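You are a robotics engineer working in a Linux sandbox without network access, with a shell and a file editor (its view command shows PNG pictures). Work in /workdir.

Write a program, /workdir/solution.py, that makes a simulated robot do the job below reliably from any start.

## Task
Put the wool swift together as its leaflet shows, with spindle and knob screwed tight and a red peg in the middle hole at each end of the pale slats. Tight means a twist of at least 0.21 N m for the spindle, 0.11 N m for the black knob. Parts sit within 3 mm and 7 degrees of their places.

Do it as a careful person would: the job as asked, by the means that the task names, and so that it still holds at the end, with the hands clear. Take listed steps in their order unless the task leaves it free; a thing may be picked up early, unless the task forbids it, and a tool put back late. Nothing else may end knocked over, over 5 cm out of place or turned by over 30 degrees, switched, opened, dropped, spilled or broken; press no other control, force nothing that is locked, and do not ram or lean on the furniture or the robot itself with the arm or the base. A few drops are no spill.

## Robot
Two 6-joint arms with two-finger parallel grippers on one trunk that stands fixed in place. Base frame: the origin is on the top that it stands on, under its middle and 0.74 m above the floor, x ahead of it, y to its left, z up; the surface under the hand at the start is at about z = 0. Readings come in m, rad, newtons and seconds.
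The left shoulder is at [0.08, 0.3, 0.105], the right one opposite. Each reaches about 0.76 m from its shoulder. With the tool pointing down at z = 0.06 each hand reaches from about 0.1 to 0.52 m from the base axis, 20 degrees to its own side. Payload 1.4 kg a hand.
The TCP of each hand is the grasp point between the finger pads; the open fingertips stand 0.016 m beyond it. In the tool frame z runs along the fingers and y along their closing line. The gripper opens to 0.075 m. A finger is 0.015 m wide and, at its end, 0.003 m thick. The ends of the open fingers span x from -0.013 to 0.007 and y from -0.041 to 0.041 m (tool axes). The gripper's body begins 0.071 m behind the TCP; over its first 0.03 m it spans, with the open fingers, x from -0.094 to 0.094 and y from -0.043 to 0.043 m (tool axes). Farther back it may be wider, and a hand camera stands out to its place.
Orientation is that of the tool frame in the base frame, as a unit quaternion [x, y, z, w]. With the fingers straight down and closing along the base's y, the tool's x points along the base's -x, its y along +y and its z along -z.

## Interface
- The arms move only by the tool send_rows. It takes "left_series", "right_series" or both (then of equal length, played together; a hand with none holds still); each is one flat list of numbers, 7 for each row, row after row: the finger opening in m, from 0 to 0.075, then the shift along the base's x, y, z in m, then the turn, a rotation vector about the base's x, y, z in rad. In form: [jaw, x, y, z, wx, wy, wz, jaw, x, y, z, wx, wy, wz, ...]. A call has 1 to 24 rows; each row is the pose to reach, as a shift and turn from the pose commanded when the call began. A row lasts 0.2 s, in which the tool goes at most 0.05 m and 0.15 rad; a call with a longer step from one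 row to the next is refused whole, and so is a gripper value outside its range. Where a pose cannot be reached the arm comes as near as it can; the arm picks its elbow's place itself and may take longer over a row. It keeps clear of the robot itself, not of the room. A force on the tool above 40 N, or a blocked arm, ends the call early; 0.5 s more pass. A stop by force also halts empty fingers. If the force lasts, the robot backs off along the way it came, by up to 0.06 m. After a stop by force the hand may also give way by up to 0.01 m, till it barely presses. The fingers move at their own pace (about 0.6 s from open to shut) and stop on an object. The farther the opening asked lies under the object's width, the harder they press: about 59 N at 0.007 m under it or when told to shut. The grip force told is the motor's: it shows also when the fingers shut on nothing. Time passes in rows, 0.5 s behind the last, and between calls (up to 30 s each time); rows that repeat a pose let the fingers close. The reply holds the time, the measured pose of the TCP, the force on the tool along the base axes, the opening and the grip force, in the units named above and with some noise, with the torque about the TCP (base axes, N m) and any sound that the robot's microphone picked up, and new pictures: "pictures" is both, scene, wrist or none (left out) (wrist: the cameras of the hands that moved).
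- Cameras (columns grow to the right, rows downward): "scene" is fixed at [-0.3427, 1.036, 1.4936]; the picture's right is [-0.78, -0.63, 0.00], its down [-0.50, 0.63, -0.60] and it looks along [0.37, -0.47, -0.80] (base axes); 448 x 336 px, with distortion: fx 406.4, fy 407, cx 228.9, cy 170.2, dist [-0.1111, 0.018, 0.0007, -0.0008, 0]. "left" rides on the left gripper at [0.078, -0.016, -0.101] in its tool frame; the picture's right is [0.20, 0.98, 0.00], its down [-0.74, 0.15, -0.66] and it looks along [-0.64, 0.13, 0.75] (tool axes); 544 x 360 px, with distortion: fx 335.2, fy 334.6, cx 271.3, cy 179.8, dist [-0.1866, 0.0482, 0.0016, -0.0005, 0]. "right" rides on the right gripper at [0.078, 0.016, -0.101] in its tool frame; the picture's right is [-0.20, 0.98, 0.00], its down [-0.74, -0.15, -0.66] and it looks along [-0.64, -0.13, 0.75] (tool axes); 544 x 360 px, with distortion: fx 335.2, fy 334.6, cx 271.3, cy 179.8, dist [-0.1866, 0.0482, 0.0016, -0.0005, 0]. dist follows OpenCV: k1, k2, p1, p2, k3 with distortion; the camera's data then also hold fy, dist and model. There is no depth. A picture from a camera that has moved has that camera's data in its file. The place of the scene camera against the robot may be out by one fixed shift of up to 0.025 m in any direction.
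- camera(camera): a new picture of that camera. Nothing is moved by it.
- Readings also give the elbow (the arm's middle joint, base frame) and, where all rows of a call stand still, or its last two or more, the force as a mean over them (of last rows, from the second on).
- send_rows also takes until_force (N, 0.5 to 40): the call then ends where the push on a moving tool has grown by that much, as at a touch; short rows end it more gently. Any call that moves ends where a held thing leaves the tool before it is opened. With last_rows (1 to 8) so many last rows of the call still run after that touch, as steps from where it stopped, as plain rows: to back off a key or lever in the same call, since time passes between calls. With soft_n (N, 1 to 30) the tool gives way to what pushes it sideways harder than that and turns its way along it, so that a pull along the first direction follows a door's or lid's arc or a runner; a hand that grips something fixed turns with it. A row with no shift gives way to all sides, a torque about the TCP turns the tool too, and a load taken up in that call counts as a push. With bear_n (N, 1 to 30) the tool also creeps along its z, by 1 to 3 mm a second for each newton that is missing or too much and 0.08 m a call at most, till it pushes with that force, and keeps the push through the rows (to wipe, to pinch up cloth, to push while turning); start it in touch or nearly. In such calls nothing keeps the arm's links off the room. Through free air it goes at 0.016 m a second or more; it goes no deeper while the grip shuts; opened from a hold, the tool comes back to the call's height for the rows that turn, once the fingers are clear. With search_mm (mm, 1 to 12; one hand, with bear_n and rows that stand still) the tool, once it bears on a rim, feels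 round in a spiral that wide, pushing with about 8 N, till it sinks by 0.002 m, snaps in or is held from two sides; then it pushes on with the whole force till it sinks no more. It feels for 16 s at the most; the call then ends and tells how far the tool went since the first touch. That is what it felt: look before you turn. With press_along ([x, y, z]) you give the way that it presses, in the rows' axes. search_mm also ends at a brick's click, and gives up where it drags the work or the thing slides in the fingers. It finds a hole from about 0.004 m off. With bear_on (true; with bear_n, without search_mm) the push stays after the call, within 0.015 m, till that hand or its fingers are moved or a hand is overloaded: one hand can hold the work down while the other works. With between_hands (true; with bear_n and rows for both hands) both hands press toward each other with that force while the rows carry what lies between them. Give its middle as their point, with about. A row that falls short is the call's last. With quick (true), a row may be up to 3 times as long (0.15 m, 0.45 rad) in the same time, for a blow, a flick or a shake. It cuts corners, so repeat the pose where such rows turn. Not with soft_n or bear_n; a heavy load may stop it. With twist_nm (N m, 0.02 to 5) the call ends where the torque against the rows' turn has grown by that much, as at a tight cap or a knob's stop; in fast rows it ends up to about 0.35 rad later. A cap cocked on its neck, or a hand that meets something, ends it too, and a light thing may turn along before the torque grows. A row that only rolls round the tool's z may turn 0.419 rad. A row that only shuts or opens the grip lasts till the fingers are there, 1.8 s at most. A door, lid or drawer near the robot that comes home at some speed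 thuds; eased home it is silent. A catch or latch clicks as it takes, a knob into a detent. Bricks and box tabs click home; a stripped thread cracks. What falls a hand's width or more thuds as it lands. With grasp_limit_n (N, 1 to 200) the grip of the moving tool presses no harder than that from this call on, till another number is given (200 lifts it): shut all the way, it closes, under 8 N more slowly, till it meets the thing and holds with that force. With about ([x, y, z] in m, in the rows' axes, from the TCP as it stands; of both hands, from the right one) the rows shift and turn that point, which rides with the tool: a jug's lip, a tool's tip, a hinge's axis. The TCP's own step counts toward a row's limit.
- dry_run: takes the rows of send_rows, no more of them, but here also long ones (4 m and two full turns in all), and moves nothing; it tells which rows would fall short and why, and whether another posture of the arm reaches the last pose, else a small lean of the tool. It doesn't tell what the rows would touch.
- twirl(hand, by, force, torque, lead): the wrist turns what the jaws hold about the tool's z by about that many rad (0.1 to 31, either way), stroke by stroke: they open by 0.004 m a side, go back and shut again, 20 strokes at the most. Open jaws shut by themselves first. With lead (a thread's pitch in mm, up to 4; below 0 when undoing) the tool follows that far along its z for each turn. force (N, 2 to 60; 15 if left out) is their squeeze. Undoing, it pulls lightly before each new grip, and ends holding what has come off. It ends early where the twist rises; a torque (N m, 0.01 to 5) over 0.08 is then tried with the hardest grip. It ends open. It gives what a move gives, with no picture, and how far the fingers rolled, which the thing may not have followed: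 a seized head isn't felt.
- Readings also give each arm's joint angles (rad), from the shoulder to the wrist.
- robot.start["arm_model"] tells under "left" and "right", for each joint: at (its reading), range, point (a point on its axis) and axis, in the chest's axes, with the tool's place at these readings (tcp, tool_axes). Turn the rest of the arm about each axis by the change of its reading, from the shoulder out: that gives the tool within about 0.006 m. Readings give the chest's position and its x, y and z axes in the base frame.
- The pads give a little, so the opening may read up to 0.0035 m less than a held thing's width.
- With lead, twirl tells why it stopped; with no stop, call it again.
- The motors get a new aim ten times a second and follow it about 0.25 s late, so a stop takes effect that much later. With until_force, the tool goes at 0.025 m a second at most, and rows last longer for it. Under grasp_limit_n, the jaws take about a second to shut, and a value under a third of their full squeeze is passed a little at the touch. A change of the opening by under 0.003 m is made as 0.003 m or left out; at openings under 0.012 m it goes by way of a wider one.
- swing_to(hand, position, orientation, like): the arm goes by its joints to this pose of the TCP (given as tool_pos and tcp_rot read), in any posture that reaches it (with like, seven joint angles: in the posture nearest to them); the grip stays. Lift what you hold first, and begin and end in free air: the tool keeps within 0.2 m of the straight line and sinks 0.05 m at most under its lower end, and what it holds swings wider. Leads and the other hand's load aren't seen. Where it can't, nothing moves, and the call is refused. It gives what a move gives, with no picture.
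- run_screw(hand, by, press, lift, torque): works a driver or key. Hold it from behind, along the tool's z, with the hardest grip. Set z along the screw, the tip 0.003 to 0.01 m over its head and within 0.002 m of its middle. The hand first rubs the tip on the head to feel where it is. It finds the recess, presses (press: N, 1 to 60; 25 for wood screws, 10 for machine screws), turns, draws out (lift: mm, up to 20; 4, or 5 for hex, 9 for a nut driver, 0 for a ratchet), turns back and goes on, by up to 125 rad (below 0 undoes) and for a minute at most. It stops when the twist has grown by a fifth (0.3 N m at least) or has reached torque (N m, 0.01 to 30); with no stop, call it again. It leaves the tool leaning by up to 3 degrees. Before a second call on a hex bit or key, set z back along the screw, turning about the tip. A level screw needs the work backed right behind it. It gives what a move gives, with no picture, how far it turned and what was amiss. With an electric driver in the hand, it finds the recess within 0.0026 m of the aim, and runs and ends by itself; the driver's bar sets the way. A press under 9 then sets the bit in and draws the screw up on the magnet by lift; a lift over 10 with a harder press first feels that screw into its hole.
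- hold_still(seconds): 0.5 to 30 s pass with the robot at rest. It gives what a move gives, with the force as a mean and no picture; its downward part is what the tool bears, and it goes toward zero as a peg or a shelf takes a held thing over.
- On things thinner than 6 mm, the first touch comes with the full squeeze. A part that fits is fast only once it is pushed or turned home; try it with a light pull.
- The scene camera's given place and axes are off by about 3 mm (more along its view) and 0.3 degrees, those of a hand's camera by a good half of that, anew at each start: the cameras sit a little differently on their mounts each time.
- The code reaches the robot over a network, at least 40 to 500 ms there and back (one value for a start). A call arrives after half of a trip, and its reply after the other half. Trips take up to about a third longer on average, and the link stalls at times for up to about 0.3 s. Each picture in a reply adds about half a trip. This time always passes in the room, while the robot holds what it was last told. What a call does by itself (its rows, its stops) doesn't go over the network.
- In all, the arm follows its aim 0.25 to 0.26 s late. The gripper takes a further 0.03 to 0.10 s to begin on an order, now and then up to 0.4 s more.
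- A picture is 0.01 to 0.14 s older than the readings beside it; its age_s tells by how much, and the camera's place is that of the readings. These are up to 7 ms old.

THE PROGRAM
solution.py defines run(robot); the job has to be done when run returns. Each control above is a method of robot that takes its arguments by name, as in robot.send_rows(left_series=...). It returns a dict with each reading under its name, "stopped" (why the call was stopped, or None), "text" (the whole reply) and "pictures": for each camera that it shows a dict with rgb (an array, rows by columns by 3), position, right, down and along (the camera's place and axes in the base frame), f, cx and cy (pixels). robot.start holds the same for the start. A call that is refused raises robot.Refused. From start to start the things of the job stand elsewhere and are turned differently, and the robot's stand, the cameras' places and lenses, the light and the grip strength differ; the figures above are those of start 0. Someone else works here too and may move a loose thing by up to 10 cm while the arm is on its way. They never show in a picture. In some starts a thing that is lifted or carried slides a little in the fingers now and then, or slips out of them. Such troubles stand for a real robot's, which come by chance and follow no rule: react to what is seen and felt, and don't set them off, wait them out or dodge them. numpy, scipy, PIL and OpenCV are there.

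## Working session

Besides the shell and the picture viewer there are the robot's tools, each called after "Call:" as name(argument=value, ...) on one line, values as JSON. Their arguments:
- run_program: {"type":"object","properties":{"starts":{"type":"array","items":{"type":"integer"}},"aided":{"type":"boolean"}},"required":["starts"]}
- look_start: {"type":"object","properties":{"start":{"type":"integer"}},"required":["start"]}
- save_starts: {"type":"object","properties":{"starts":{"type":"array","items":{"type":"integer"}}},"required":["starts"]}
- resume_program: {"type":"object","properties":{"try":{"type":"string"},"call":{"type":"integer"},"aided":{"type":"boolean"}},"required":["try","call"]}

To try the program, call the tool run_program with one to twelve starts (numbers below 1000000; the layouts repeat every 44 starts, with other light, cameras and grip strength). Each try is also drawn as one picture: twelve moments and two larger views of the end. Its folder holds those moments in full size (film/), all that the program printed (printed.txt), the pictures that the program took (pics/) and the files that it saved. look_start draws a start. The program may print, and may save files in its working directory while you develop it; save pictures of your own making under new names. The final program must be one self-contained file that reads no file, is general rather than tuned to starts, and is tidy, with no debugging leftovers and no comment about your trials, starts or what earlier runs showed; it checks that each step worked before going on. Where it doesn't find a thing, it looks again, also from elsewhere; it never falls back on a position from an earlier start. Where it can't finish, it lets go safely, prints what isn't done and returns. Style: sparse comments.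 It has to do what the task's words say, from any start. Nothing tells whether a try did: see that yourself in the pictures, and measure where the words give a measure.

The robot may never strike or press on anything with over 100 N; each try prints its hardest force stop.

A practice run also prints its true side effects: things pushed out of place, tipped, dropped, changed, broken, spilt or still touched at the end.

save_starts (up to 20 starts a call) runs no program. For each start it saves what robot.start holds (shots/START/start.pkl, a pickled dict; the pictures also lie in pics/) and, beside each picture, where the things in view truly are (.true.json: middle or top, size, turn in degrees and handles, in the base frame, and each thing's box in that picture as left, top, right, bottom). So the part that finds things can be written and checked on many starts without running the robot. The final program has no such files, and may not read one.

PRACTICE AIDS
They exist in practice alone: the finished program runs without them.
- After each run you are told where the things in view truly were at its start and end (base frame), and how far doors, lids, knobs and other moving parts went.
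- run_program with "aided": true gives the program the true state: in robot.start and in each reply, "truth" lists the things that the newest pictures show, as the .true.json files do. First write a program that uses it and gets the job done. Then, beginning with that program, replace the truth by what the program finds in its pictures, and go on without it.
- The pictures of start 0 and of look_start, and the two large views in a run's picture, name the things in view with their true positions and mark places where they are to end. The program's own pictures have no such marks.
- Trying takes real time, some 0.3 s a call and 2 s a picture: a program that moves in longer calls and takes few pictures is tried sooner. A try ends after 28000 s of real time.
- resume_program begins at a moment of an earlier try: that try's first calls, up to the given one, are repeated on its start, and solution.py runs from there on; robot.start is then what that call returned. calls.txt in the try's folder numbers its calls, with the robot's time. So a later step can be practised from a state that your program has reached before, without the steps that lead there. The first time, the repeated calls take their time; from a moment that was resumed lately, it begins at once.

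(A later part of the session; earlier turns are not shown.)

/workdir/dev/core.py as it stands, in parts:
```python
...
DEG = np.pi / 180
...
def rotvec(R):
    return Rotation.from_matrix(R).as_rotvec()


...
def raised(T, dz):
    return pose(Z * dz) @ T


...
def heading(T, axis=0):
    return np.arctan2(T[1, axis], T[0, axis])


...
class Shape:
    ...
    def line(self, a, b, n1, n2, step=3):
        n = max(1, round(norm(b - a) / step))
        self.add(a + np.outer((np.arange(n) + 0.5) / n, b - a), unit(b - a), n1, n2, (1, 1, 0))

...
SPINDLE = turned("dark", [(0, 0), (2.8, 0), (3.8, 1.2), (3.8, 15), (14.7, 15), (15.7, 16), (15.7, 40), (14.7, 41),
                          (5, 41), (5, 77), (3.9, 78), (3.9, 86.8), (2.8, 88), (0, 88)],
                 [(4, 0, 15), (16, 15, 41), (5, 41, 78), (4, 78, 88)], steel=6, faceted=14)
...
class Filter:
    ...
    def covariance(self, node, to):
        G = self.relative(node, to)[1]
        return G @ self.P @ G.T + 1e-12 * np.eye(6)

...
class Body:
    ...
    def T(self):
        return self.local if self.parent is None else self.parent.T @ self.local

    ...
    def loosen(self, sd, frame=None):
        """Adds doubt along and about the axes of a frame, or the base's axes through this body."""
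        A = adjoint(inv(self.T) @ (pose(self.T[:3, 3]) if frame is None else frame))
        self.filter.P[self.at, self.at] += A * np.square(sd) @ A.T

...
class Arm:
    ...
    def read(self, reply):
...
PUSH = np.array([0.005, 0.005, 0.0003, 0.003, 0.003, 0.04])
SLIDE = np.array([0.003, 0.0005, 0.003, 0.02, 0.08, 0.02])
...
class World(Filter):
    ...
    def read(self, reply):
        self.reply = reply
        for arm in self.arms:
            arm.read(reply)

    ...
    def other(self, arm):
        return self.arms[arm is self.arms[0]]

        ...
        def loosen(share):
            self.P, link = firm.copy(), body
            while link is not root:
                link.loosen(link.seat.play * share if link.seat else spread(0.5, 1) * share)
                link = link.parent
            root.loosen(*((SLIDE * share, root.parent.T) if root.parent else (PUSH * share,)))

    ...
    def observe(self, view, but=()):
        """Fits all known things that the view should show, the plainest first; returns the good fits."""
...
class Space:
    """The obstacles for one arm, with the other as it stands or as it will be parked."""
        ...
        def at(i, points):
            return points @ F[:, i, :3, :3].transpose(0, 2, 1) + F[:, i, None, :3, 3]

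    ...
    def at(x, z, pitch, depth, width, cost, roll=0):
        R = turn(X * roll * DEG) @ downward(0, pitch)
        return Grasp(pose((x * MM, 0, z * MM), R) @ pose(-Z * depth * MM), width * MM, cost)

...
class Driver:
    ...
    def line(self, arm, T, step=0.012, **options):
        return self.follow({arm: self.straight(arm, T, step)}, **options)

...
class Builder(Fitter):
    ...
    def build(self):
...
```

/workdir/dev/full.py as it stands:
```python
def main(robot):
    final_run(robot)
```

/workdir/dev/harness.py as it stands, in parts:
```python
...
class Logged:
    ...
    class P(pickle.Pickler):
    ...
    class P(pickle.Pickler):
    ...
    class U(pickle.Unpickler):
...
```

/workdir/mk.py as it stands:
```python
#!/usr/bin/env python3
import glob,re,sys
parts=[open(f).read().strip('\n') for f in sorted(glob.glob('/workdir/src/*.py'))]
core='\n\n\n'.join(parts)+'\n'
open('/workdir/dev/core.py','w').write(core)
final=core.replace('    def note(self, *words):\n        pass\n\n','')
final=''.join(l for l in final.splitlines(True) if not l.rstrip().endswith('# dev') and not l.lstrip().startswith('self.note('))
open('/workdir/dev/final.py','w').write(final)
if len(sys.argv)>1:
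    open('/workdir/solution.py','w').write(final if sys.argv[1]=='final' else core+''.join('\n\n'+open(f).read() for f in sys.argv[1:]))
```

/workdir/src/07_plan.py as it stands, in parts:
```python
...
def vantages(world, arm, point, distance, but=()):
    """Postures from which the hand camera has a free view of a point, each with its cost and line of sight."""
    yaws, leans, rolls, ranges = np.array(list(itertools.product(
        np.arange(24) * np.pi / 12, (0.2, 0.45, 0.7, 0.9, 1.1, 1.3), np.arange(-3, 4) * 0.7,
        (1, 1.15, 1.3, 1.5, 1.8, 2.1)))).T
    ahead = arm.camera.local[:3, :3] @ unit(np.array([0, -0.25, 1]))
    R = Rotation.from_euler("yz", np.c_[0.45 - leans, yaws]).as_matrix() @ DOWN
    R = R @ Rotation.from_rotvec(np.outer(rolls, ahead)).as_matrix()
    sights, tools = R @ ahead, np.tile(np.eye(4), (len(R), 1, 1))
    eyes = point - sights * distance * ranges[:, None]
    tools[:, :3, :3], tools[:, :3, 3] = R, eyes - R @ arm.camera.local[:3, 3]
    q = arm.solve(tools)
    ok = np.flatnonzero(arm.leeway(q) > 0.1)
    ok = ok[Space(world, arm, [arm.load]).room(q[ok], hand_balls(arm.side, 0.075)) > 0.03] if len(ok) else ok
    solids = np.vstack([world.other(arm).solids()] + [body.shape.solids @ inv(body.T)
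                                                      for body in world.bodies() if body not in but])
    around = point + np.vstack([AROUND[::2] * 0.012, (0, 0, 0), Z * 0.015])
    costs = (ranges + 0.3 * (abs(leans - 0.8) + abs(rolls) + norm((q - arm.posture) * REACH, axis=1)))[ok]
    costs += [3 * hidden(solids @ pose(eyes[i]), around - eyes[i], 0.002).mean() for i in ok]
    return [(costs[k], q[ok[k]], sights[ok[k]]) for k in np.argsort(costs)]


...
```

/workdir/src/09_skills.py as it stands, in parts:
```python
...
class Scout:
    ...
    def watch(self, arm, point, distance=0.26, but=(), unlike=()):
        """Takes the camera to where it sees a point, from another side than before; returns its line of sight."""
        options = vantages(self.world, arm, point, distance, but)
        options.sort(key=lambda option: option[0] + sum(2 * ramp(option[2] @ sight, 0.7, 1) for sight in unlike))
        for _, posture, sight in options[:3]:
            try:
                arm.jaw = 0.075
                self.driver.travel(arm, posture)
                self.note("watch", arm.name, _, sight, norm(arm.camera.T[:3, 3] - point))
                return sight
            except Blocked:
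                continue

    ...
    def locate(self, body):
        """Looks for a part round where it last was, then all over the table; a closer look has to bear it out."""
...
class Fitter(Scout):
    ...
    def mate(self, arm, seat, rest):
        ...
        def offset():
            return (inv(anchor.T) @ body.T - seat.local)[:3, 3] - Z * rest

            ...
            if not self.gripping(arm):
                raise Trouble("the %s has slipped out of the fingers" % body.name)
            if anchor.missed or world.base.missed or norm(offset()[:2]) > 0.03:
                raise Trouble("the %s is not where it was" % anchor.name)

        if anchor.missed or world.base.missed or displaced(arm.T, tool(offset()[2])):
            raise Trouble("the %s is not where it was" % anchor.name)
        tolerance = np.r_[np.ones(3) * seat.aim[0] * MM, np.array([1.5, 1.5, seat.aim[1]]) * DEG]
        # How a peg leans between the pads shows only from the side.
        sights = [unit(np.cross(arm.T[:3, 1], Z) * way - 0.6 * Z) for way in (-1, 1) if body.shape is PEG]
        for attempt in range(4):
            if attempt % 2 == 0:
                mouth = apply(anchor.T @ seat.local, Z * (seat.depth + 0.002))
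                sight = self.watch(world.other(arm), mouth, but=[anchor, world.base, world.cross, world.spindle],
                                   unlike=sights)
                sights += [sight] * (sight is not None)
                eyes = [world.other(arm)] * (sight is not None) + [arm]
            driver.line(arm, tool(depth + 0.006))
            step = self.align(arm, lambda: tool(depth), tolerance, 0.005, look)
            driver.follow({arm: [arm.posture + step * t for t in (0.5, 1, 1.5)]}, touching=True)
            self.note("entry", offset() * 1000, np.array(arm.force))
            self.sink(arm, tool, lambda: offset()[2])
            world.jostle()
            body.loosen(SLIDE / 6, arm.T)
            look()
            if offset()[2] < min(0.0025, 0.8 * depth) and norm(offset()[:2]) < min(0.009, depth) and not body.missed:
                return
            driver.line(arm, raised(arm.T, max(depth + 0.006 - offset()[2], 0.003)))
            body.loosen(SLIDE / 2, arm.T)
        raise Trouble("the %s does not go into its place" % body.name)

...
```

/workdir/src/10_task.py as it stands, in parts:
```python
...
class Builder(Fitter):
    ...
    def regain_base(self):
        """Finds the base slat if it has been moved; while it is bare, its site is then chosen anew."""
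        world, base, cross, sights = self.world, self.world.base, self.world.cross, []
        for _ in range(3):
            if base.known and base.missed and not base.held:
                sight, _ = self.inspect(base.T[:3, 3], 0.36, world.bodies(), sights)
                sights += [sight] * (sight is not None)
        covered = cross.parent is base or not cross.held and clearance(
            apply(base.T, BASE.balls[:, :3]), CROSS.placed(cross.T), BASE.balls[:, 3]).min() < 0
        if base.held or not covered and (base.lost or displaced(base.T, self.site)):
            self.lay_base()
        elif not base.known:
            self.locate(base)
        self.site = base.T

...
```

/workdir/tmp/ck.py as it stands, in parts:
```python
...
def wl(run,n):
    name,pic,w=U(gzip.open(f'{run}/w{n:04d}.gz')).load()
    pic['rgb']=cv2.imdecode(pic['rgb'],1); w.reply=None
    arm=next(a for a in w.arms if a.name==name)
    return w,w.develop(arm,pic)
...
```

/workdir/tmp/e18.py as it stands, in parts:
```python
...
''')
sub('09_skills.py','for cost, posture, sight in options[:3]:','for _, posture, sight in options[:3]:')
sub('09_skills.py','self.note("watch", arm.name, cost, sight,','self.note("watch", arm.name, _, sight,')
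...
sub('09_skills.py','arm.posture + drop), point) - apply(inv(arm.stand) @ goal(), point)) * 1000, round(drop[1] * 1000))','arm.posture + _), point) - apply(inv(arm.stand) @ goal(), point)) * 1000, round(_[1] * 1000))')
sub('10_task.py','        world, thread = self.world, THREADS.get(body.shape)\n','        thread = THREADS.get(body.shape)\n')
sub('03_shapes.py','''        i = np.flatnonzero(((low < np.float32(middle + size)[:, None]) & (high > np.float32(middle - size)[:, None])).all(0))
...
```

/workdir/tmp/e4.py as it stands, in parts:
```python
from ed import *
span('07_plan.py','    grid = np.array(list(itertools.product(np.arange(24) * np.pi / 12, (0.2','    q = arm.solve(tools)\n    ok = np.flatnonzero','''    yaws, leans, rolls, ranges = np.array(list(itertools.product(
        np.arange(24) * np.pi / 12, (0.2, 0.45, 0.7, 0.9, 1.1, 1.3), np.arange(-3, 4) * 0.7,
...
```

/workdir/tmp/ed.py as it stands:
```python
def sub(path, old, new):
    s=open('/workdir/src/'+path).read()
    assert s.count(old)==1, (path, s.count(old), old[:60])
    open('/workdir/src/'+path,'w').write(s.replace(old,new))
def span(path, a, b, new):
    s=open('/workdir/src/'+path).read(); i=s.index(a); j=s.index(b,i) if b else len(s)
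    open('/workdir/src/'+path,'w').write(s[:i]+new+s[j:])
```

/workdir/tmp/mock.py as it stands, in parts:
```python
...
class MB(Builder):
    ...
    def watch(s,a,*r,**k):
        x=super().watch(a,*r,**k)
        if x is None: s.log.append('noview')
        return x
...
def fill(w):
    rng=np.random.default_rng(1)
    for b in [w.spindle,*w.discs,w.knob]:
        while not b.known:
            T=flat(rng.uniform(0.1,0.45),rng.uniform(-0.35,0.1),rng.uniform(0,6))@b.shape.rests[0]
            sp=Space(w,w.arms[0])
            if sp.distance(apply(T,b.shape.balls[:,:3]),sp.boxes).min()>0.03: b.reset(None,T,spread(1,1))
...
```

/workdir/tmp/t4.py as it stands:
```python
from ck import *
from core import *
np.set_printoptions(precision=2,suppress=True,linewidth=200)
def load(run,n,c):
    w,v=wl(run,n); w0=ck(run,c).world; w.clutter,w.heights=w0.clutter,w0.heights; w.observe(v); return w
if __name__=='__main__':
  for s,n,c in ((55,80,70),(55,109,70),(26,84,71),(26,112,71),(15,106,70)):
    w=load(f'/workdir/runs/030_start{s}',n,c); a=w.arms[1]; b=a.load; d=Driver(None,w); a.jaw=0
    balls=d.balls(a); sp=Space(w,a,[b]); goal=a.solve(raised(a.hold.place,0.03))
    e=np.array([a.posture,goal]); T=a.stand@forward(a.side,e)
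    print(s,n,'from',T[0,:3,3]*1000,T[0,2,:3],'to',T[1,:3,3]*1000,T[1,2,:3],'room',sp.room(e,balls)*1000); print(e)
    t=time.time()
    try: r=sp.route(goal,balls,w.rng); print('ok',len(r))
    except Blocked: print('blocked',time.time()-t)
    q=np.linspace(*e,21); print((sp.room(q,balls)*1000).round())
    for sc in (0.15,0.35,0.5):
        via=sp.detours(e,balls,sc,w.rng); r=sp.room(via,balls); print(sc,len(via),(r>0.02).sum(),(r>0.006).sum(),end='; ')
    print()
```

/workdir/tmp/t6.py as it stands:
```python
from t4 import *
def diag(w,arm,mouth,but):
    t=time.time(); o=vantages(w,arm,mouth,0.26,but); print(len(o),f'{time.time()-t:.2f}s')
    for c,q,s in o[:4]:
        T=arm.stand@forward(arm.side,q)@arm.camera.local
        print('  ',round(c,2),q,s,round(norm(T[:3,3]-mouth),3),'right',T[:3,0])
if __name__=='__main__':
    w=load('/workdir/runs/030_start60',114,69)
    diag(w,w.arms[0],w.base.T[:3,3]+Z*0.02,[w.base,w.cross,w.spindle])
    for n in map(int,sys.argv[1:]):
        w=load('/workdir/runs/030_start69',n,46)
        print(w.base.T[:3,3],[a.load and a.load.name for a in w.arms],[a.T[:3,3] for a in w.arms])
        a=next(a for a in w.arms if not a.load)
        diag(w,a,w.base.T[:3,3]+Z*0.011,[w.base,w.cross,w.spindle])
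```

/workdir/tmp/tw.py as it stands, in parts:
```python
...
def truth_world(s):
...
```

View /workdir/tmp/a.png

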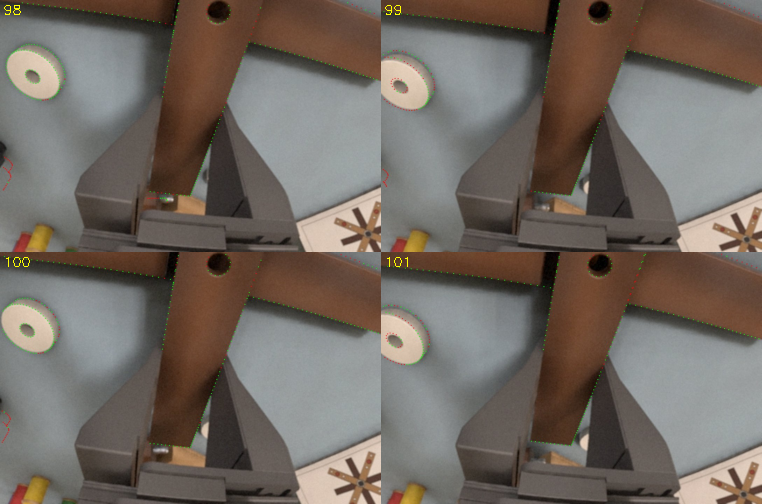

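```bash
cd /workdir; grep -n "watch\|TROUBLE\|hold \|fetch\|followed\|DONE\|distrust" runs/030_start69/dbg.txt | sed -n 1,50p | cut -c1-150; cd tmp; cat > t9.py <<'EOF'
from t4 import *
for f in sorted(glob.glob('/workdir/runs/030_start69/w0*.gz')):
    n=int(f[-7:-3])
    if n<100 and n>36 or 700<n<800 or n%10==0 and n<700:
        name,pic,w=U(gzip.open(f)).load()
        print(n,name,w.base.T[:3,3]*1000,round(heading(w.base.T)/DEG,1),np.sqrt(np.diag(w.covariance(w.base,None))[:3])*1000,w.arms[0].errors[6:12]*1000)
EOF
python3 t9.py
```

```text
85: 24    67 watch right 4.2272 [ 0.62  0.49 -0.61] 0.3398
88: 26    72 watch right 1.1037 [-0.12  0.78 -0.61] 0.2212
92: 27    72 DONE survey
96: 27    72 fetch base slat 0.6092 inf
97: 27    72 hold left [33.   0.  18.5] 0.0 0.054
107: 46   132 DONE base slat
110: 46   132 fetch cross slat 0.7564 inf
111: 46   132 hold left [55.   0.  18.5] 0.0 0.054
196:131   291 TROUBLE the cross slat does not go into its place
279:213   440 TROUBLE the cross slat does not go into its place
354:282   564 TROUBLE the cross slat does not go into its place
357:291   582 fetch cross slat 0.1504 inf
358:291   582 hold left [33.   0.  18.5] 0.0 0.054
442:370   723 TROUBLE the cross slat does not go into its place
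460:389   756 followed base slat [244.22  63.45   0.  ]
525:451   872 TROUBLE the cross slat does not go into its place
575:501   964 watch right 1.7338 [ 0.7   0.57 -0.44] 0.3389
644:555  1050 TROUBLE the cross slat does not go into its place
648:567  1079 followed spindle [ 341.4  -106.57   16.  ]
657:583  1102 fetch cross slat 0.1506 inf
658:583  1102 hold left [30.91  0.   19.29] 0.2 0.054
667:597  1126 watch right 2.1902 [ 0.09  0.89 -0.44] 0.3911
725:647  1212 watch right 1.5289 [ 0.52  0.73 -0.44] 0.338
776:691  1286 TROUBLE the cross slat does not go into its place
780:701  1307 fetch base slat 0.883 inf
781:701  1307 hold right [30.91  0.   19.29] 0.2 0.054
791:719  1365 fetch cross slat 0.4515 inf
792:719  1365 hold left [28.52  0.   19.59] 0.4 0.054
801:732  1393 watch right 1.8432 [ 0.47  0.64 -0.61] 0.3889
857:779  1464 DONE cross slat
860:779  1464 fetch spindle 2.55 inf
861:779  1464 hold right [ 6.01  0.   63.28] -0.85 0.03
869:792  1497 watch left 1.4357 [ 0.82 -0.37 -0.44] 0.2578
949:893  1663 watch left 1.0841 [ 0.65 -0.08 -0.75] 0.241
952:894  1663 DONE spindle
955:894  1663 fetch disc 0.2008 inf
956:894  1663 hold right [-2.38  0.   18.06] 0.2 0.06
978:918  1700 DONE disc
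981:918  1700 fetch lower pale slat 0.3341 inf
982:918  1700 hold left [30.91  0.   19.29] 0.2 0.054
991:934  1733 watch right 4.1688 [ 0.52  0.73 -0.44] 0.3939
1023:960  1775 DONE lower pale slat
1026:960  1775 fetch upper pale slat 1.3846 inf
1027:960  1775 hold left [28.52  0.   19.59] 0.4 0.054
1036:974  1812 watch right 2.0281 [ 0.32  0.84 -0.44] 0.3376
1056:990  1831 DONE upper pale slat
1059:990  1831 fetch disc 2.4045 inf
1060:990  1831 hold left [-2.38  0.   18.06] 0.2 0.06
1068:1004  1860 watch right 1.9907 [ 0.09  0.89 -0.44] 0.3375
1087:1019  1879 DONE disc
20 left [0. 0. 0.] 0.0 [0. 0. 0.] [-0.  7. -0.  0. -0.  0.]
39 left [318.21 213.88  23.77] 65.2 [1.74 1.7  1.51] [-5.3  11.02  4.05 19.62  8.72  5.  ]
41 left [235.2   51.76  30.8 ] 30.2 [1.84 1.47 1.18] [-5.43 10.84  5.14 19.97 10.14  4.93]
46 left [233.86  51.92   0.  ] 30.0 [5.   5.   0.03] [-5.63 11.46  5.48 22.58 10.71  4.97]
48 left [233.5   51.02  -0.  ] 30.1 [1.56 1.3  0.03] [-5.79 10.38  4.51 24.77 11.6   5.77]
50 left [233.74  51.3   -0.  ] 30.0 [1.53 1.29 0.03] [-6.62 10.67  9.42 20.88 13.38  5.65]
55 left [234.36  51.58  -0.  ] 30.0 [1.51 1.28 0.03] [-6.9  11.33 10.77 18.89 13.89  6.93]
57 left [234.65  51.57  -0.  ] 30.1 [1.49 1.28 0.03] [-6.86 11.1  10.71 18.84 13.42  6.58]
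59 left [233.07  56.27  -0.01] 29.7 [1.8  1.35 0.3 ] [-6.85 11.05 10.69 18.75 13.45  6.58]
69 left [233.2   56.05  -0.  ] 29.9 [1.75 1.34 0.3 ] [-6.85 11.09 10.85 18.93 13.35  6.67]
77 left [233.49  56.22  -0.  ] 29.8 [2.39 2.14 0.31] [-6.88 11.04 10.92 18.87 13.38  6.72]
80 left [233.97  57.65  -0.02] 30.0 [1.75 1.42 0.31] [-6.9  11.04 10.82 19.01 13.47  6.76]
90 left [234.22  58.22  -0.03] 30.1 [2.4  2.16 0.32] [-6.89 11.05 10.7  19.25 13.21  6.85]
93 left [234.2   59.32  -0.05] 30.6 [1.75 1.43 0.32] [-6.91 11.03 10.66 19.34 13.31  6.87]
110 left [234.68  57.83   0.08] 30.9 [2.4  2.16 0.33] [-6.98  9.76  9.96 20.27 13.65  7.31]
130 left [235.66  60.33   0.24] 32.3 [2.35 2.15 0.34] [-6.95  9.26  9.65 20.65 13.4   7.35]
160 left [241.15  53.27   0.99] 32.5 [1.51 1.32 0.43] [-7.31  9.    9.21 20.65 13.89  7.63]
270 left [244.55  58.59   2.36] 33.8 [2.19 2.11 0.45] [-7.42  8.08  9.39 18.74 13.96  8.18]
360 left [246.66  59.25   2.57] 33.3 [3.6  3.56 0.48] [-7.55  6.89  9.42 17.67 14.77  8.27]
450 left [247.43  68.01  -0.41] 36.5 [2.16 2.08 0.34] [-7.96  6.23  9.56 17.87 16.13  9.32]
560 left [250.23  67.44  -0.9 ] 41.4 [5.43 2.05 0.46] [-7.26  1.57 13.64 16.38 16.99 10.17]
600 left [252.96  68.7   -3.16] 41.3 [1.11 1.09 0.27] [-7.42  2.59 10.44 22.43 17.26 11.09]
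650 left [249.77  91.65  -2.11] 45.0 [1.3  1.07 0.38] [-7.09  3.57 12.35 21.81 18.43 10.08]
660 left [253.96  93.1   -2.14] 43.7 [1.3  1.06 0.39] [-7.27  3.6  13.33 22.09 18.56 10.02]
670 left [255.98  97.12  -1.75] 42.6 [1.19 1.05 0.3 ] [-7.27  3.12 14.13 21.81 18.45  9.83]
690 left [259.69 103.46  -1.53] 42.3 [1.18 1.05 0.27] [-7.25  2.92 14.88 21.46 18.45  9.81]
701 left [258.16 100.79  -1.46] 42.2 [1.08 1.42 0.26] [-7.09  2.26 14.46 20.71 18.76  9.71]
705 right [258.13 100.79  -1.48] 42.2 [1.04 1.36 0.26] [-7.02  2.15 14.01 20.48 18.8   9.63]
707 right [258.37 100.68  -1.04] 42.5 [1.03 1.06 0.21] [-6.99  1.96 14.32 20.67 18.87  9.76]
711 right [257.65 103.58  27.9 ] 42.6 [1.59 1.33 1.48] [-6.95  2.   14.32 20.69 18.82  9.71]
713 right [233.56  45.25  15.66] 29.9 [1.42 1.52 1.03] [-6.94  1.98 14.33 20.71 18.81  9.69]
719 right [235.03  49.81   0.  ] 30.0 [5.   5.   0.03] [-6.96  2.02 14.29 20.75 18.83  9.72]
723 left [235.43  50.8   -0.  ] 30.1 [1.01 1.09 0.02] [-6.97  1.98 14.25 20.81 18.87  9.76]
725 left [235.29  50.83  -0.  ] 30.1 [1.01 1.09 0.02] [-6.82  1.27 13.58 20.61 19.    9.79]
729 left [235.24  50.87  -0.  ] 30.1 [1.01 1.09 0.02] [-6.8   1.   13.68 20.21 19.2   9.9 ]
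731 left [235.18  50.88  -0.  ] 30.1 [1.01 1.09 0.02] [-6.75  1.04 13.59 19.59 19.25  9.8 ]
734 right [235.14  55.48  -0.34] 29.4 [1.15 1.09 0.27] [-6.79  1.37 14.31 19.34 19.4   9.92]
735 left [233.59  53.25  -0.38] 29.8 [1.14 1.11 0.38] [-6.58  0.92 16.09 18.96 19.27  9.07]
752 right [233.04  52.6    0.14] 29.5 [1.97 1.98 0.25] [-6.75  1.26 14.64 19.84 19.28  8.98]
753 left [233.74  51.1    0.01] 30.0 [1.15 1.09 0.25] [-6.69  1.32 15.07 19.79 19.38  8.72]
756 right [233.77  50.6    0.1 ] 29.8 [1.03 1.05 0.21] [-6.75  1.52 15.08 19.8  19.51  8.67]
757 left [233.99  50.67   0.15] 29.9 [1.02 1.04 0.2 ] [-6.74  1.57 15.02 19.99 19.5   8.61]
762 right [234.43  50.81   0.03] 29.9 [1.01 1.04 0.19] [-6.7   1.62 15.37 19.65 19.55  8.56]
763 left [235.88  48.53  -0.03] 29.1 [1.15 1.07 0.28] [-6.69  1.7  15.38 19.78 19.46  8.35]
765 right [237.4   48.83  -0.04] 28.9 [1.02 1.04 0.21] [-6.72  1.77 15.64 19.59 19.53  8.41]
766 left [237.84  46.35  -0.1 ] 28.3 [1.14 1.06 0.29] [-6.78  1.77 15.61 19.77 19.52  8.37]
775 right [237.64  45.75  -0.01] 28.1 [1.95 1.96 0.24] [-6.71  1.72 15.78 19.68 19.55  8.3 ]
776 left [237.01  46.98  -0.03] 28.3 [1.13 1.07 0.23] [-6.73  1.8  15.87 19.65 19.56  8.19]
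779 left [238.08  46.98  -0.04] 28.2 [1.94 1.95 0.22] [-6.63  1.89 15.83 19.57 19.67  8.25]
782 right [237.96  47.12  -0.09] 28.2 [0.99 1.02 0.21] [-6.68  2.09 16.39 19.46 19.81  8.33]
784 right [240.24  47.5    0.15] 28.4 [1.43 1.37 0.32] [-6.62  2.23 16.   20.01 19.98  8.35]
788 right [240.18  48.08  -0.21] 29.1 [1.29 1.2  0.25] [-6.72  2.41 15.6  20.44 19.95  8.3 ]
791 right [240.14  48.68  -0.11] 29.1 [1.22 1.16 0.22] [-6.78  2.44 15.27 20.64 19.96  8.19]
794 left [236.55  46.21   0.06] 29.0 [1.08 1.09 0.34] [-6.93  2.4  15.32 20.84 20.01  8.19]
795 right [236.66  46.52   0.96] 28.1 [0.97 1.04 0.27] [-7.1   1.79 16.83 21.16 21.75  9.04]
799 left [237.17  45.96   0.64] 28.5 [0.96 1.   0.21] [-6.96  1.78 17.16 20.81 21.56  8.86]
```

```bash
cd /workdir/tmp; cat > t10.py <<'EOF'
from t4 import *
for n in (57,59,731,735):
    w,v=wl('/workdir/runs/030_start69',n); a=v.arm
    print(n,a.name,a.q,a.play,a.T[:3,3]*1000)
    if n in (59,735): continue
    e0=a.errors.copy(); T0=a.T.copy()
    rows=slice(a.at.stop-6,a.at.stop); w.P[rows,rows]+=np.eye(6)*0.015**2
    seen=w.observe(v)
    print([(b.name,f.count,round(f.support,2),round(f.surprise),hasattr(f,'moved'),b in seen) for b,f in v.fits.items() if f])
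    print((a.errors-e0)[-6:]*1000,(a.T-T0)[:3,3]*1000,rotvec(a.T[:3,:3]@T0[:3,:3].T)*1000,w.base.T[:3,3]*1000)
EOF
python3 t10.py; cd ..;  ./vw 030_start69 2 0.7 95 96; sed -n 110,230p src/04_vision.py
```

```text
57 left [-0.96  0.53 -0.13 -0.46 -0.05 -0.05] [-1. -1. -1.  1. -1.  1.] [265.41  -0.05  40.09]
[('disc', 109, np.float64(0.92), 5, False, True), ('base slat', 46, np.float64(0.9), 1, True, True), ('cross slat', 84, np.float64(0.9), 1, False, True), ('knob', 20, np.float64(0.87), 0, False, True), ('block', 20, np.float64(0.74), 1, False, True), ('disc', 16, np.float64(0.91), 0, False, True)]
[ 20.68 -13.1  -19.92   1.13  -0.78   9.3 ] [ 9.31 -1.47  9.11] [-27.71 -16.84  29.34] [236.81  48.1    0.04]
59 left [-0.96  0.52 -0.08 -0.49 -0.04 -0.05] [-1.  -1.   1.  -1.   1.   0.5] [261.79   5.52  33.76]
731 left [-0.94  0.08  0.5  -1.01 -0.07 -0.07] [-1.  1. -1. -1. -1. -1.] [250.28  30.72  42.71]
[('base slat', 133, np.float64(0.94), 5, False, True), ('block', 85, np.float64(0.62), 0, False, True), ('disc', 110, np.float64(0.26), 0, False, False), ('cross slat', 105, np.float64(0.89), 0, False, True), ('knob', 74, np.float64(0.9), 10, True, True), ('peg', 39, np.float64(0.65), 8, False, False), ('leaflet', 20, np.float64(1.0), 2, False, True)]
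[ -7.13  10.42 -23.67  13.97   0.23  15.32] [-0.47 -4.72  2.88] [-2.03  5.37  7.18] [235.17  50.99  -0.  ]
735 left [-0.94  0.08  0.54 -1.05 -0.06 -0.08] [-1.   1.   1.  -1.   0.7 -1. ] [252.17  32.05  35.41]
                      for o in (-1, 0, 1)) / 3
        g, s = norm(profile[:, 2:] - profile[:, :-2], axis=2), s[2:-2]
        peak = g[:, 1:-1] * ((g[:, 1:-1] >= g[:, :-2]) & (g[:, 1:-1] > g[:, 2:]))
        k = np.argmax(np.minimum(peak, 40 + 0.1 * peak) * np.exp(-0.7 * (s / reach) ** 2), 1)
        i = np.arange(len(u))
        a, b, c = g[i, k], g[i, k + 1], g[i, k + 2]
        return s[k] + np.clip(0.25 * (a - c) / np.minimum(a - 2 * b + c, -1e-6), -0.5, 0.5), peak[i, k]


class Sighting:
    """How a shape at the pose T, in camera axes, should look in a view."""

    def __init__(self, view, shape, T, solids):
        self.view, self.shape, self.solids = view, shape, solids
        self.place(T)

    def place(self, T):
        E, rim = self.shape.outline(inv(T)[:3, 3])
        keep = np.flatnonzero(self.view.shows(apply(T, E[:, :3])))
        P = apply(T, E[keep, :3])
        keep = keep[~hidden(self.shape.solids @ inv(T), P, 0.001) & ~hidden(self.solids, P, 0.0005)]
        self.share, self.count = len(keep) / max(len(E), 1), len(keep)
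        self.E, self.rim = E[keep], rim[keep]
        self.project(T)

    def project(self, T):
        self.T, E = T, self.E
        P = apply(T, E[:, :3])
        self.u = self.view.pixels(P)
        J = np.stack([(self.view.pixels(P + T[:3, i] * 1e-6) - self.u) * 1e6 for i in range(3)], -1)
        self.J = np.concatenate([J, np.cross(E[:, None, :3], J)], -1)
        n = unit(np.einsum("nij,nj->ni", J, E[:, 3:6]))[:, ::-1] * (1, -1)
        outward = np.einsum("ni,nij,nj->n", n, J, E[:, 6:9] + E[:, 9:12])
        self.n = np.where(outward[:, None] < 0, -n, n)

    def scatter(self, cov):
        """By how many pixels the outline may be off."""
        return np.sqrt(np.einsum("nij,jk,nik->", self.J, cov, self.J) / self.count)

    def directions(self):
        return np.round(np.arctan2(self.n[:, 1], self.n[:, 0]) / np.pi * 8).astype(int) % 8

    def search(self, cov, rng):
        """Tries many poses within the covariance and returns the most promising offsets."""
        scale = self.scatter(cov)
        if scale < 1.5:
            return [np.zeros(6)]
        pick = np.linspace(0, self.count - 1, min(self.count, 120)).astype(int)
        u, n, direction, rim = self.u[pick], self.n[pick], self.directions()[pick], (self.rim * self.E[:, 13])[pick]
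        root, tint = np.linalg.cholesky(cov), self.view.colour(self.shape.colour)
        J = self.J[pick] @ root
        gentle = np.linalg.cholesky(np.linalg.inv(np.eye(6) + np.einsum("nij,nik->jk", J, J) / len(J) / 4))
        z = rng.normal(0, 1.2, (int(np.clip(8 * scale ** 2, 200, 3000)), 6))
        for width in (2, 1.2, 0.7, 0):
            at = u + np.einsum("nij,kj->kni", J, z, optimize=True)
            contrast = lookup(tint, at - 2 * n) - 0.6 * lookup(tint, at + 3 * n)
            score = self.view.edginess(at, direction) - 0.006 * (z ** 2).sum(1)
            z = z[np.argsort(-score - 0.4 * contrast @ rim / (rim.sum() + 5))[:30]]
            if width:
                z = np.vstack([z, np.repeat(z, 12, 0) + rng.normal(0, width, (360, 6)) @ gentle.T])
        return [root @ z[0], np.zeros(6)]

    def slid(self, reach):
        """The pose, shifted lengthwise, at which the ends and holes of a slat fit best."""
        across, shifts = abs(self.E[:, 3]) < 0.8, np.arange(-reach, reach, 0.0007)
        if not across.any():
            return self.T
        u = self.view.pixels(apply(self.T, self.E[across, :3] + shifts[:, None, None] * X))
        return self.T @ pose(X * shifts[np.argmax(self.view.edginess(u, self.directions()[across]))])

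    def fit(self, cov, offset):
        """Draws the shape onto the edges near it; blur and facets may swell its outline."""
        T0, stiffness = self.T, np.diag(np.r_[np.zeros(6), 1 / 0.25 ** 2, 1 / 0.0003 ** 2])
        stiffness[:6, :6] = np.linalg.inv(cov)
        T, swell, self.support = T0 @ twist(offset), np.zeros(2), 0
        for reach in (4, 3, 2, 2):
            self.project(T) if reach != 3 else self.place(T)
            if self.count < 12:
                return self
            d, strength = self.view.nearest_edges(self.u, self.n, reach)
            A = np.einsum("ni,nij->nj", self.n, self.J)
            A = np.c_[A, self.rim, (A[:, :2] * unit(self.E[:, :2])).sum(1) * self.E[:, 14]]
            x, gone = np.r_[np.zeros(6), swell], np.r_[untwist(inv(T0) @ T), 0, 0]
            for cut in (1.5, 1, 0.7, 0.5, 0.5):
                near = np.clip(1 - ((d - A @ x) / (cut * reach)) ** 2, 0, 1) ** 2
                w = ramp(strength, 4, 25) * near
                H = A.T @ (A * w[:, None])
                x = np.linalg.solve(H + stiffness, A.T @ (w * d) - stiffness @ gone)
            T, swell = T @ twist(x[:6]), x[6:]
        self.information = H[:6, :6] - H[:6, 6:] @ np.linalg.solve((H + stiffness)[6:, 6:], H[6:, :6])
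        self.hits = ramp(strength, 3, 9) * (abs(d - A @ x) < np.maximum(0.9, 0.11 / apply(T, self.E[:, :3])[:, 2]))
        self.errors = d - A @ x  # dev
        self.project(T)
        gone = untwist(inv(T0) @ T)
        self.surprise = gone @ stiffness[:6, :6] @ gone
        rim = self.rim * self.E[:, 13]
        inside = lookup(self.view.colour(self.shape.colour), (self.u - 2 * self.n)[None])[0]
        self.tint = (inside @ rim + 1) / (rim.sum() + 1)
        self.support = np.average(self.hits, weights=1 + self.rim)
        return self


def grade(fit):
    return fit.support + 0.3 * fit.tint - 0.003 * fit.surprise


def match(view, shape, T, cov, solids, rng, start=None):
    """The best fit of a shape within the covariance of the pose T, or None if it is out of sight."""
    sighting = Sighting(view, shape, T, solids)
    if sighting.count < 16:
        return None
    sighting.vague = ramp(sighting.scatter(cov), 3, 9)

    def best(offsets, fits=()):
        fits = [*fits, *(copy.copy(sighting).fit(cov, offset) for offset in offsets)]
        return max((fit for fit in fits if fit.support), key=grade, default=None)

    fit = best(sighting.search(cov, rng) if start is None else [start])
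    if fit and fit.support < 0.92 and cov[0, 0] > 0.004 ** 2 and not len(shape.flanks):
        fit = best([untwist(inv(T) @ fit.slid(4 * np.sqrt(cov[0, 0]) + 0.01))], [fit])
    return fit
```

View /workdir/tmp/a.png

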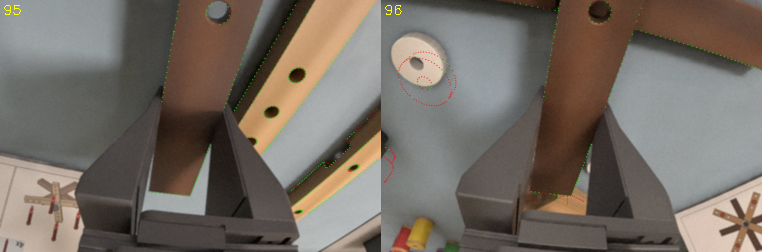

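```bash
cd /workdir/tmp && cat > e5.py <<'EOF'
from ed import *
sub('07_plan.py','''        np.arange(24) * np.pi / 12, (0.2, 0.45, 0.7, 0.9, 1.1, 1.3), np.arange(-3, 4) * 0.7,
        (1, 1.15, 1.3, 1.5, 1.8, 2.1)))).T''','''        np.arange(36) * np.pi / 18, (0.2, 0.45, 0.7, 0.85, 1, 1.15, 1.3), np.arange(-6, 7) * 0.4,
        (1, 1.15, 1.3, 1.5, 1.75, 2.1)))).T''')
sub('09_skills.py','''            if offset()[2] < min(0.0025, 0.8 * depth) and norm(offset()[:2]) < min(0.009, depth) and not body.missed:
                return
            driver.line(arm, raised(arm.T, max(depth + 0.006 - offset()[2], 0.003)))
            body.loosen(SLIDE / 2, arm.T)
''','''            if offset()[2] < allowed and norm(offset()[:2]) < min(0.009, depth) and not body.missed:
                return
            driver.line(arm, raised(arm.T, max(depth + 0.006 - offset()[2], 0.003)))
            body.loosen(SLIDE / 2, arm.T)
            world.base.loosen(PUSH)
''')
sub('09_skills.py','''        # How a peg leans between''','''        # A spindle that is partly in may have caught the thread, and must not be pulled up again.
        allowed = 0.6 * depth if body.shape is SPINDLE else min(0.0025, 0.8 * depth)
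        # How a peg leans between''')
sub('10_task.py','''        elif not base.known:
            self.locate(base)''','''        elif base.lost:
            self.locate(base)''')
EOF
python3 e5.py; ../mk.py; OMP_NUM_THREADS=1 python3 t6.py 57; cat > t11.py <<'EOF'
from t4 import *
w=load('/workdir/runs/030_start69',39,46)
for p in ((0.3,0.1,0.02),(0.25,-0.3,0.02),(0.45,0.3,0.05)):
    for a in w.arms:
        t=time.time(); o=vantages(w,a,np.array(p),0.26); print(len(o),round(time.time()-t,2),o and round(o[0][0],2))
EOF
OMP_NUM_THREADS=1 python3 t11.py
```

```text
15 0.13s
   1.62 [ 0.34 -0.16  0.63 -0.29 -0.83 -1.81] [ 0.26 -0.93 -0.25] 0.338 right [ 0.94  0.3  -0.15]
   1.73 [ 0.39 -0.1   0.65 -0.23 -0.88 -1.48] [ 0.42 -0.87 -0.25] 0.338 right [ 0.71  0.49 -0.51]
   1.92 [ 0.3   0.27  0.53 -0.24 -1.08 -0.04] [ 0.35 -0.68 -0.65] 0.299 right [-0.7   0.27 -0.66]
   1.95 [ 0.29  0.18  0.58 -0.42 -1.05  1.94] [-0.3  -0.7  -0.65] 0.299 right [-0.53 -0.44  0.72]
[ 0.23  0.06 -0.  ] ['cross slat', None] [array([ 0.27, -0.  ,  0.04]), array([ 0.17, -0.58,  0.27])]
19 0.11s
   2.02 [ 1.4  -0.72  0.65 -0.55 -0.14 -0.79] [ 0.61  0.59 -0.53] 0.39 right [-0.41  0.81  0.42]
   2.08 [ 2.11 -0.72  0.93 -0.57 -0.79 -1.09] [ 0.69  0.68 -0.25] 0.39 right [-0.67  0.73  0.15]
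   2.17 [ 1.63 -0.71  0.42 -0.17 -0.29 -0.52] [ 0.5   0.69 -0.53] 0.455 right [-0.76  0.64  0.1 ]
   2.17 [ 1.06 -0.56  0.23 -0.13  0.16 -0.38] [ 0.46  0.61 -0.65] 0.455 right [-0.52  0.77  0.37]
828 0.23 1.15
1231 0.31 1.27
823 0.23 1.28
19 0.06 1.25
1294 0.29 1.07
412 0.17 1.71
```

```bash
cd /workdir/tmp && cat > e6.py <<'EOF'
from ed import *
sub('09_skills.py','for _, posture, sight in options[:3]:','for _, posture, sight in options[:2] + options[6:40:12]:')
EOF
python3 e6.py; ../mk.py; export OMP_NUM_THREADS=1; (python3 mock.py 11 16 25 26 28 > m1.txt 2>&1 &) ; python3 mock.py 15 30 31 33 35 > m2.txt 2>&1; sleep 20; cat m1.txt m2.txt
```

```text
11 ok 56s rows 2744 pics 129 ['relay spindle', '9strokes', 'noview', '13strokes', 'noview']
16 ok 47s rows 2697 pics 129 ['relay spindle', '9strokes', 'noview', '13strokes', 'noview']
25 ok 41s rows 2651 pics 128 ['9strokes', '13strokes', 'noview']
26 ok 49s rows 2745 pics 128 ['9strokes', 'noview', '13strokes', 'noview']
28 ok 38s rows 2753 pics 128 ['9strokes', 'noview', '13strokes', 'noview']
15 ok 45s rows 2888 pics 137 ['relay spindle', '9strokes', '13strokes']
30 ok 40s rows 2809 pics 126 ['9strokes', 'noview', '13strokes', 'noview']
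31 ok 48s rows 2798 pics 131 ['relay disc', '9strokes', 'noview', '13strokes', 'noview']
33 ok 46s rows 2639 pics 132 ['9strokes', '13strokes', 'noview']
35 ok 44s rows 2732 pics 128 ['9strokes', 'noview', '13strokes', 'noview']
```

```bash
cd /workdir/tmp && python3 - <<'EOF'
s=open('mock.py').read()
s=s.replace("if x is None: s.log.append('noview')","if x is None: o=s.world.other(a); s.log.append('noview '+(o.load.name+'@'+o.name[0]+str((r[0][:2]*1000).round().astype(int).tolist()) if o.load else '-'))")
open('mock.py','w').write(s)
EOF
export OMP_NUM_THREADS=1; (python3 mock.py 11 16 25 26 28 > m1.txt 2>&1 &) ; python3 mock.py 30 31 33 35 36 > m2.txt 2>&1; sleep 15; cat m1.txt m2.txt
```

```text
11 ok 50s rows 2744 pics 129 ['relay spindle', '9strokes', 'noview disc@r[235, 75]', '13strokes', 'noview peg@r[267, 193]', 'noview peg@r[117, 107]']
16 ok 52s rows 2697 pics 129 ['relay spindle', '9strokes', 'noview disc@r[260, 125]', 'noview knob@r[260, 125]', '13strokes', 'noview peg@r[199, 231]', 'noview peg@r[154, 64]', 'noview -']
25 ok 43s rows 2651 pics 128 ['9strokes', '13strokes', 'noview peg@r[267, 168]', 'noview peg@r[117, 82]']
26 ok 35s rows 2745 pics 128 ['9strokes', 'noview disc@r[235, 100]', '13strokes', 'noview peg@r[174, 206]']
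28 ok 45s rows 2753 pics 128 ['9strokes', 'noview upper pale slat@l[235, -50]', '13strokes', 'noview peg@r[203, 68]']
30 ok 52s rows 2809 pics 126 ['9strokes', 'noview disc@l[247, -87]', 'noview lower pale slat@l[247, -87]', 'noview upper pale slat@l[247, -87]', '13strokes', 'noview -']
31 ok 53s rows 2798 pics 131 ['relay disc', '9strokes', 'noview knob@r[222, 63]', '13strokes', 'noview peg@r[283, 168]', 'noview peg@r[117, 124]']
33 ok 47s rows 2639 pics 132 ['9strokes', '13strokes', 'noview peg@r[139, 128]']
35 ok 28s rows 2732 pics 128 ['9strokes', 'noview disc@r[297, 150]', '13strokes', 'noview peg@r[201, 224]', 'noview -']
36 ok 52s rows 2886 pics 135 ['relay spindle', '9strokes', 'noview lower pale slat@l[260, -100]', 'noview upper pale slat@l[260, -100]', 'noview disc@l[260, -100]', '13strokes', 'noview -']
```

```bash
cd /workdir/tmp && cat > t12.py <<'EOF'
from mock import *
np.set_printoptions(precision=2,suppress=True,linewidth=200)
_v=core.vantages; _room=Space.room
def v(world,arm,point,distance,but=()):
    log=[]
    def room(sp,q,balls,*a,**k):
        r=_room(sp,q,balls,*a,**k); log.append((q,r,_room(sp,q,balls,False))); return r
    Space.room=room; o=_v(world,arm,point,distance,but); Space.room=_room
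    if not o:
        ot=world.other(arm)
        print(arm.name,ot.load and ot.load.name,point*1000,'reach',log and len(log[0][0]),log and [(log[0][1]>m).sum() for m in (0.02,0.01,0)],'w/o other',log and (log[0][2]>0.03).sum(), 'other q',ot.posture)
    return o
core.vantages=v
import io,contextlib
for s in sys.argv[1:]:
    w=truth_world(int(s)); fill(w); j=MB(w); j.build()
EOF
OMP_NUM_THREADS=1 python3 t12.py 11 30 | grep -v "^Done"
```

```text
left disc [234.99  75.01  93.  ] reach 476 [np.int64(2), np.int64(13), np.int64(31)] w/o other 140 other q [ 1.14  0.33 -0.11 -0.61 -0.02 -0.09]
left disc [234.99  75.01  93.  ] reach 476 [np.int64(0), np.int64(12), np.int64(29)] w/o other 112 other q [ 1.23  0.22  0.07 -0.77 -0.36 -0.62]
left peg [266.56 192.85  73.  ] reach 162 [np.int64(0), np.int64(0), np.int64(0)] w/o other 0 other q [ 1.39  0.61 -0.34 -0.89 -0.89 -0.83]
left peg [117.15 106.58  73.  ] reach 41 [np.int64(0), np.int64(0), np.int64(0)] w/o other 1 other q [ 1.36 -0.17  0.69 -1.57  0.19  0.1 ]
right disc [247.49 -87.49  93.  ] reach 459 [np.int64(2), np.int64(9), np.int64(22)] w/o other 143 other q [-1.11  0.4  -0.21 -0.59 -0.04 -0.06]
right lower pale slat [247.49 -87.49  93.  ] reach 459 [np.int64(0), np.int64(1), np.int64(6)] w/o other 108 other q [-1.12  0.56 -0.46 -0.43 -0.23 -0.54]
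right upper pale slat [247.49 -87.49  84.  ] reach 555 [np.int64(2), np.int64(9), np.int64(58)] w/o other 26 other q [-1.11  0.59 -0.48 -0.34  0.32  0.94]
right None [ 231.57 -208.44  135.37] reach 5 [np.int64(1), np.int64(4), np.int64(5)] w/o other 0 other q [ 1.22 -0.1  -0.2  -0.25  0.    0.  ]
```

```bash
cd /workdir && ./mk.py dev/harness.py dev/full.py && cd tmp && export OMP_NUM_THREADS=1 && (nohup python3 mock.py 0 1 2 3 4 5 6 7 8 9 10 12 13 14 17 18 19 20 21 22 67 24 27 29 32 34 37 38 39 40 41 42 43 > m1.txt 2>&1 &)
```

```text
(no output)
```

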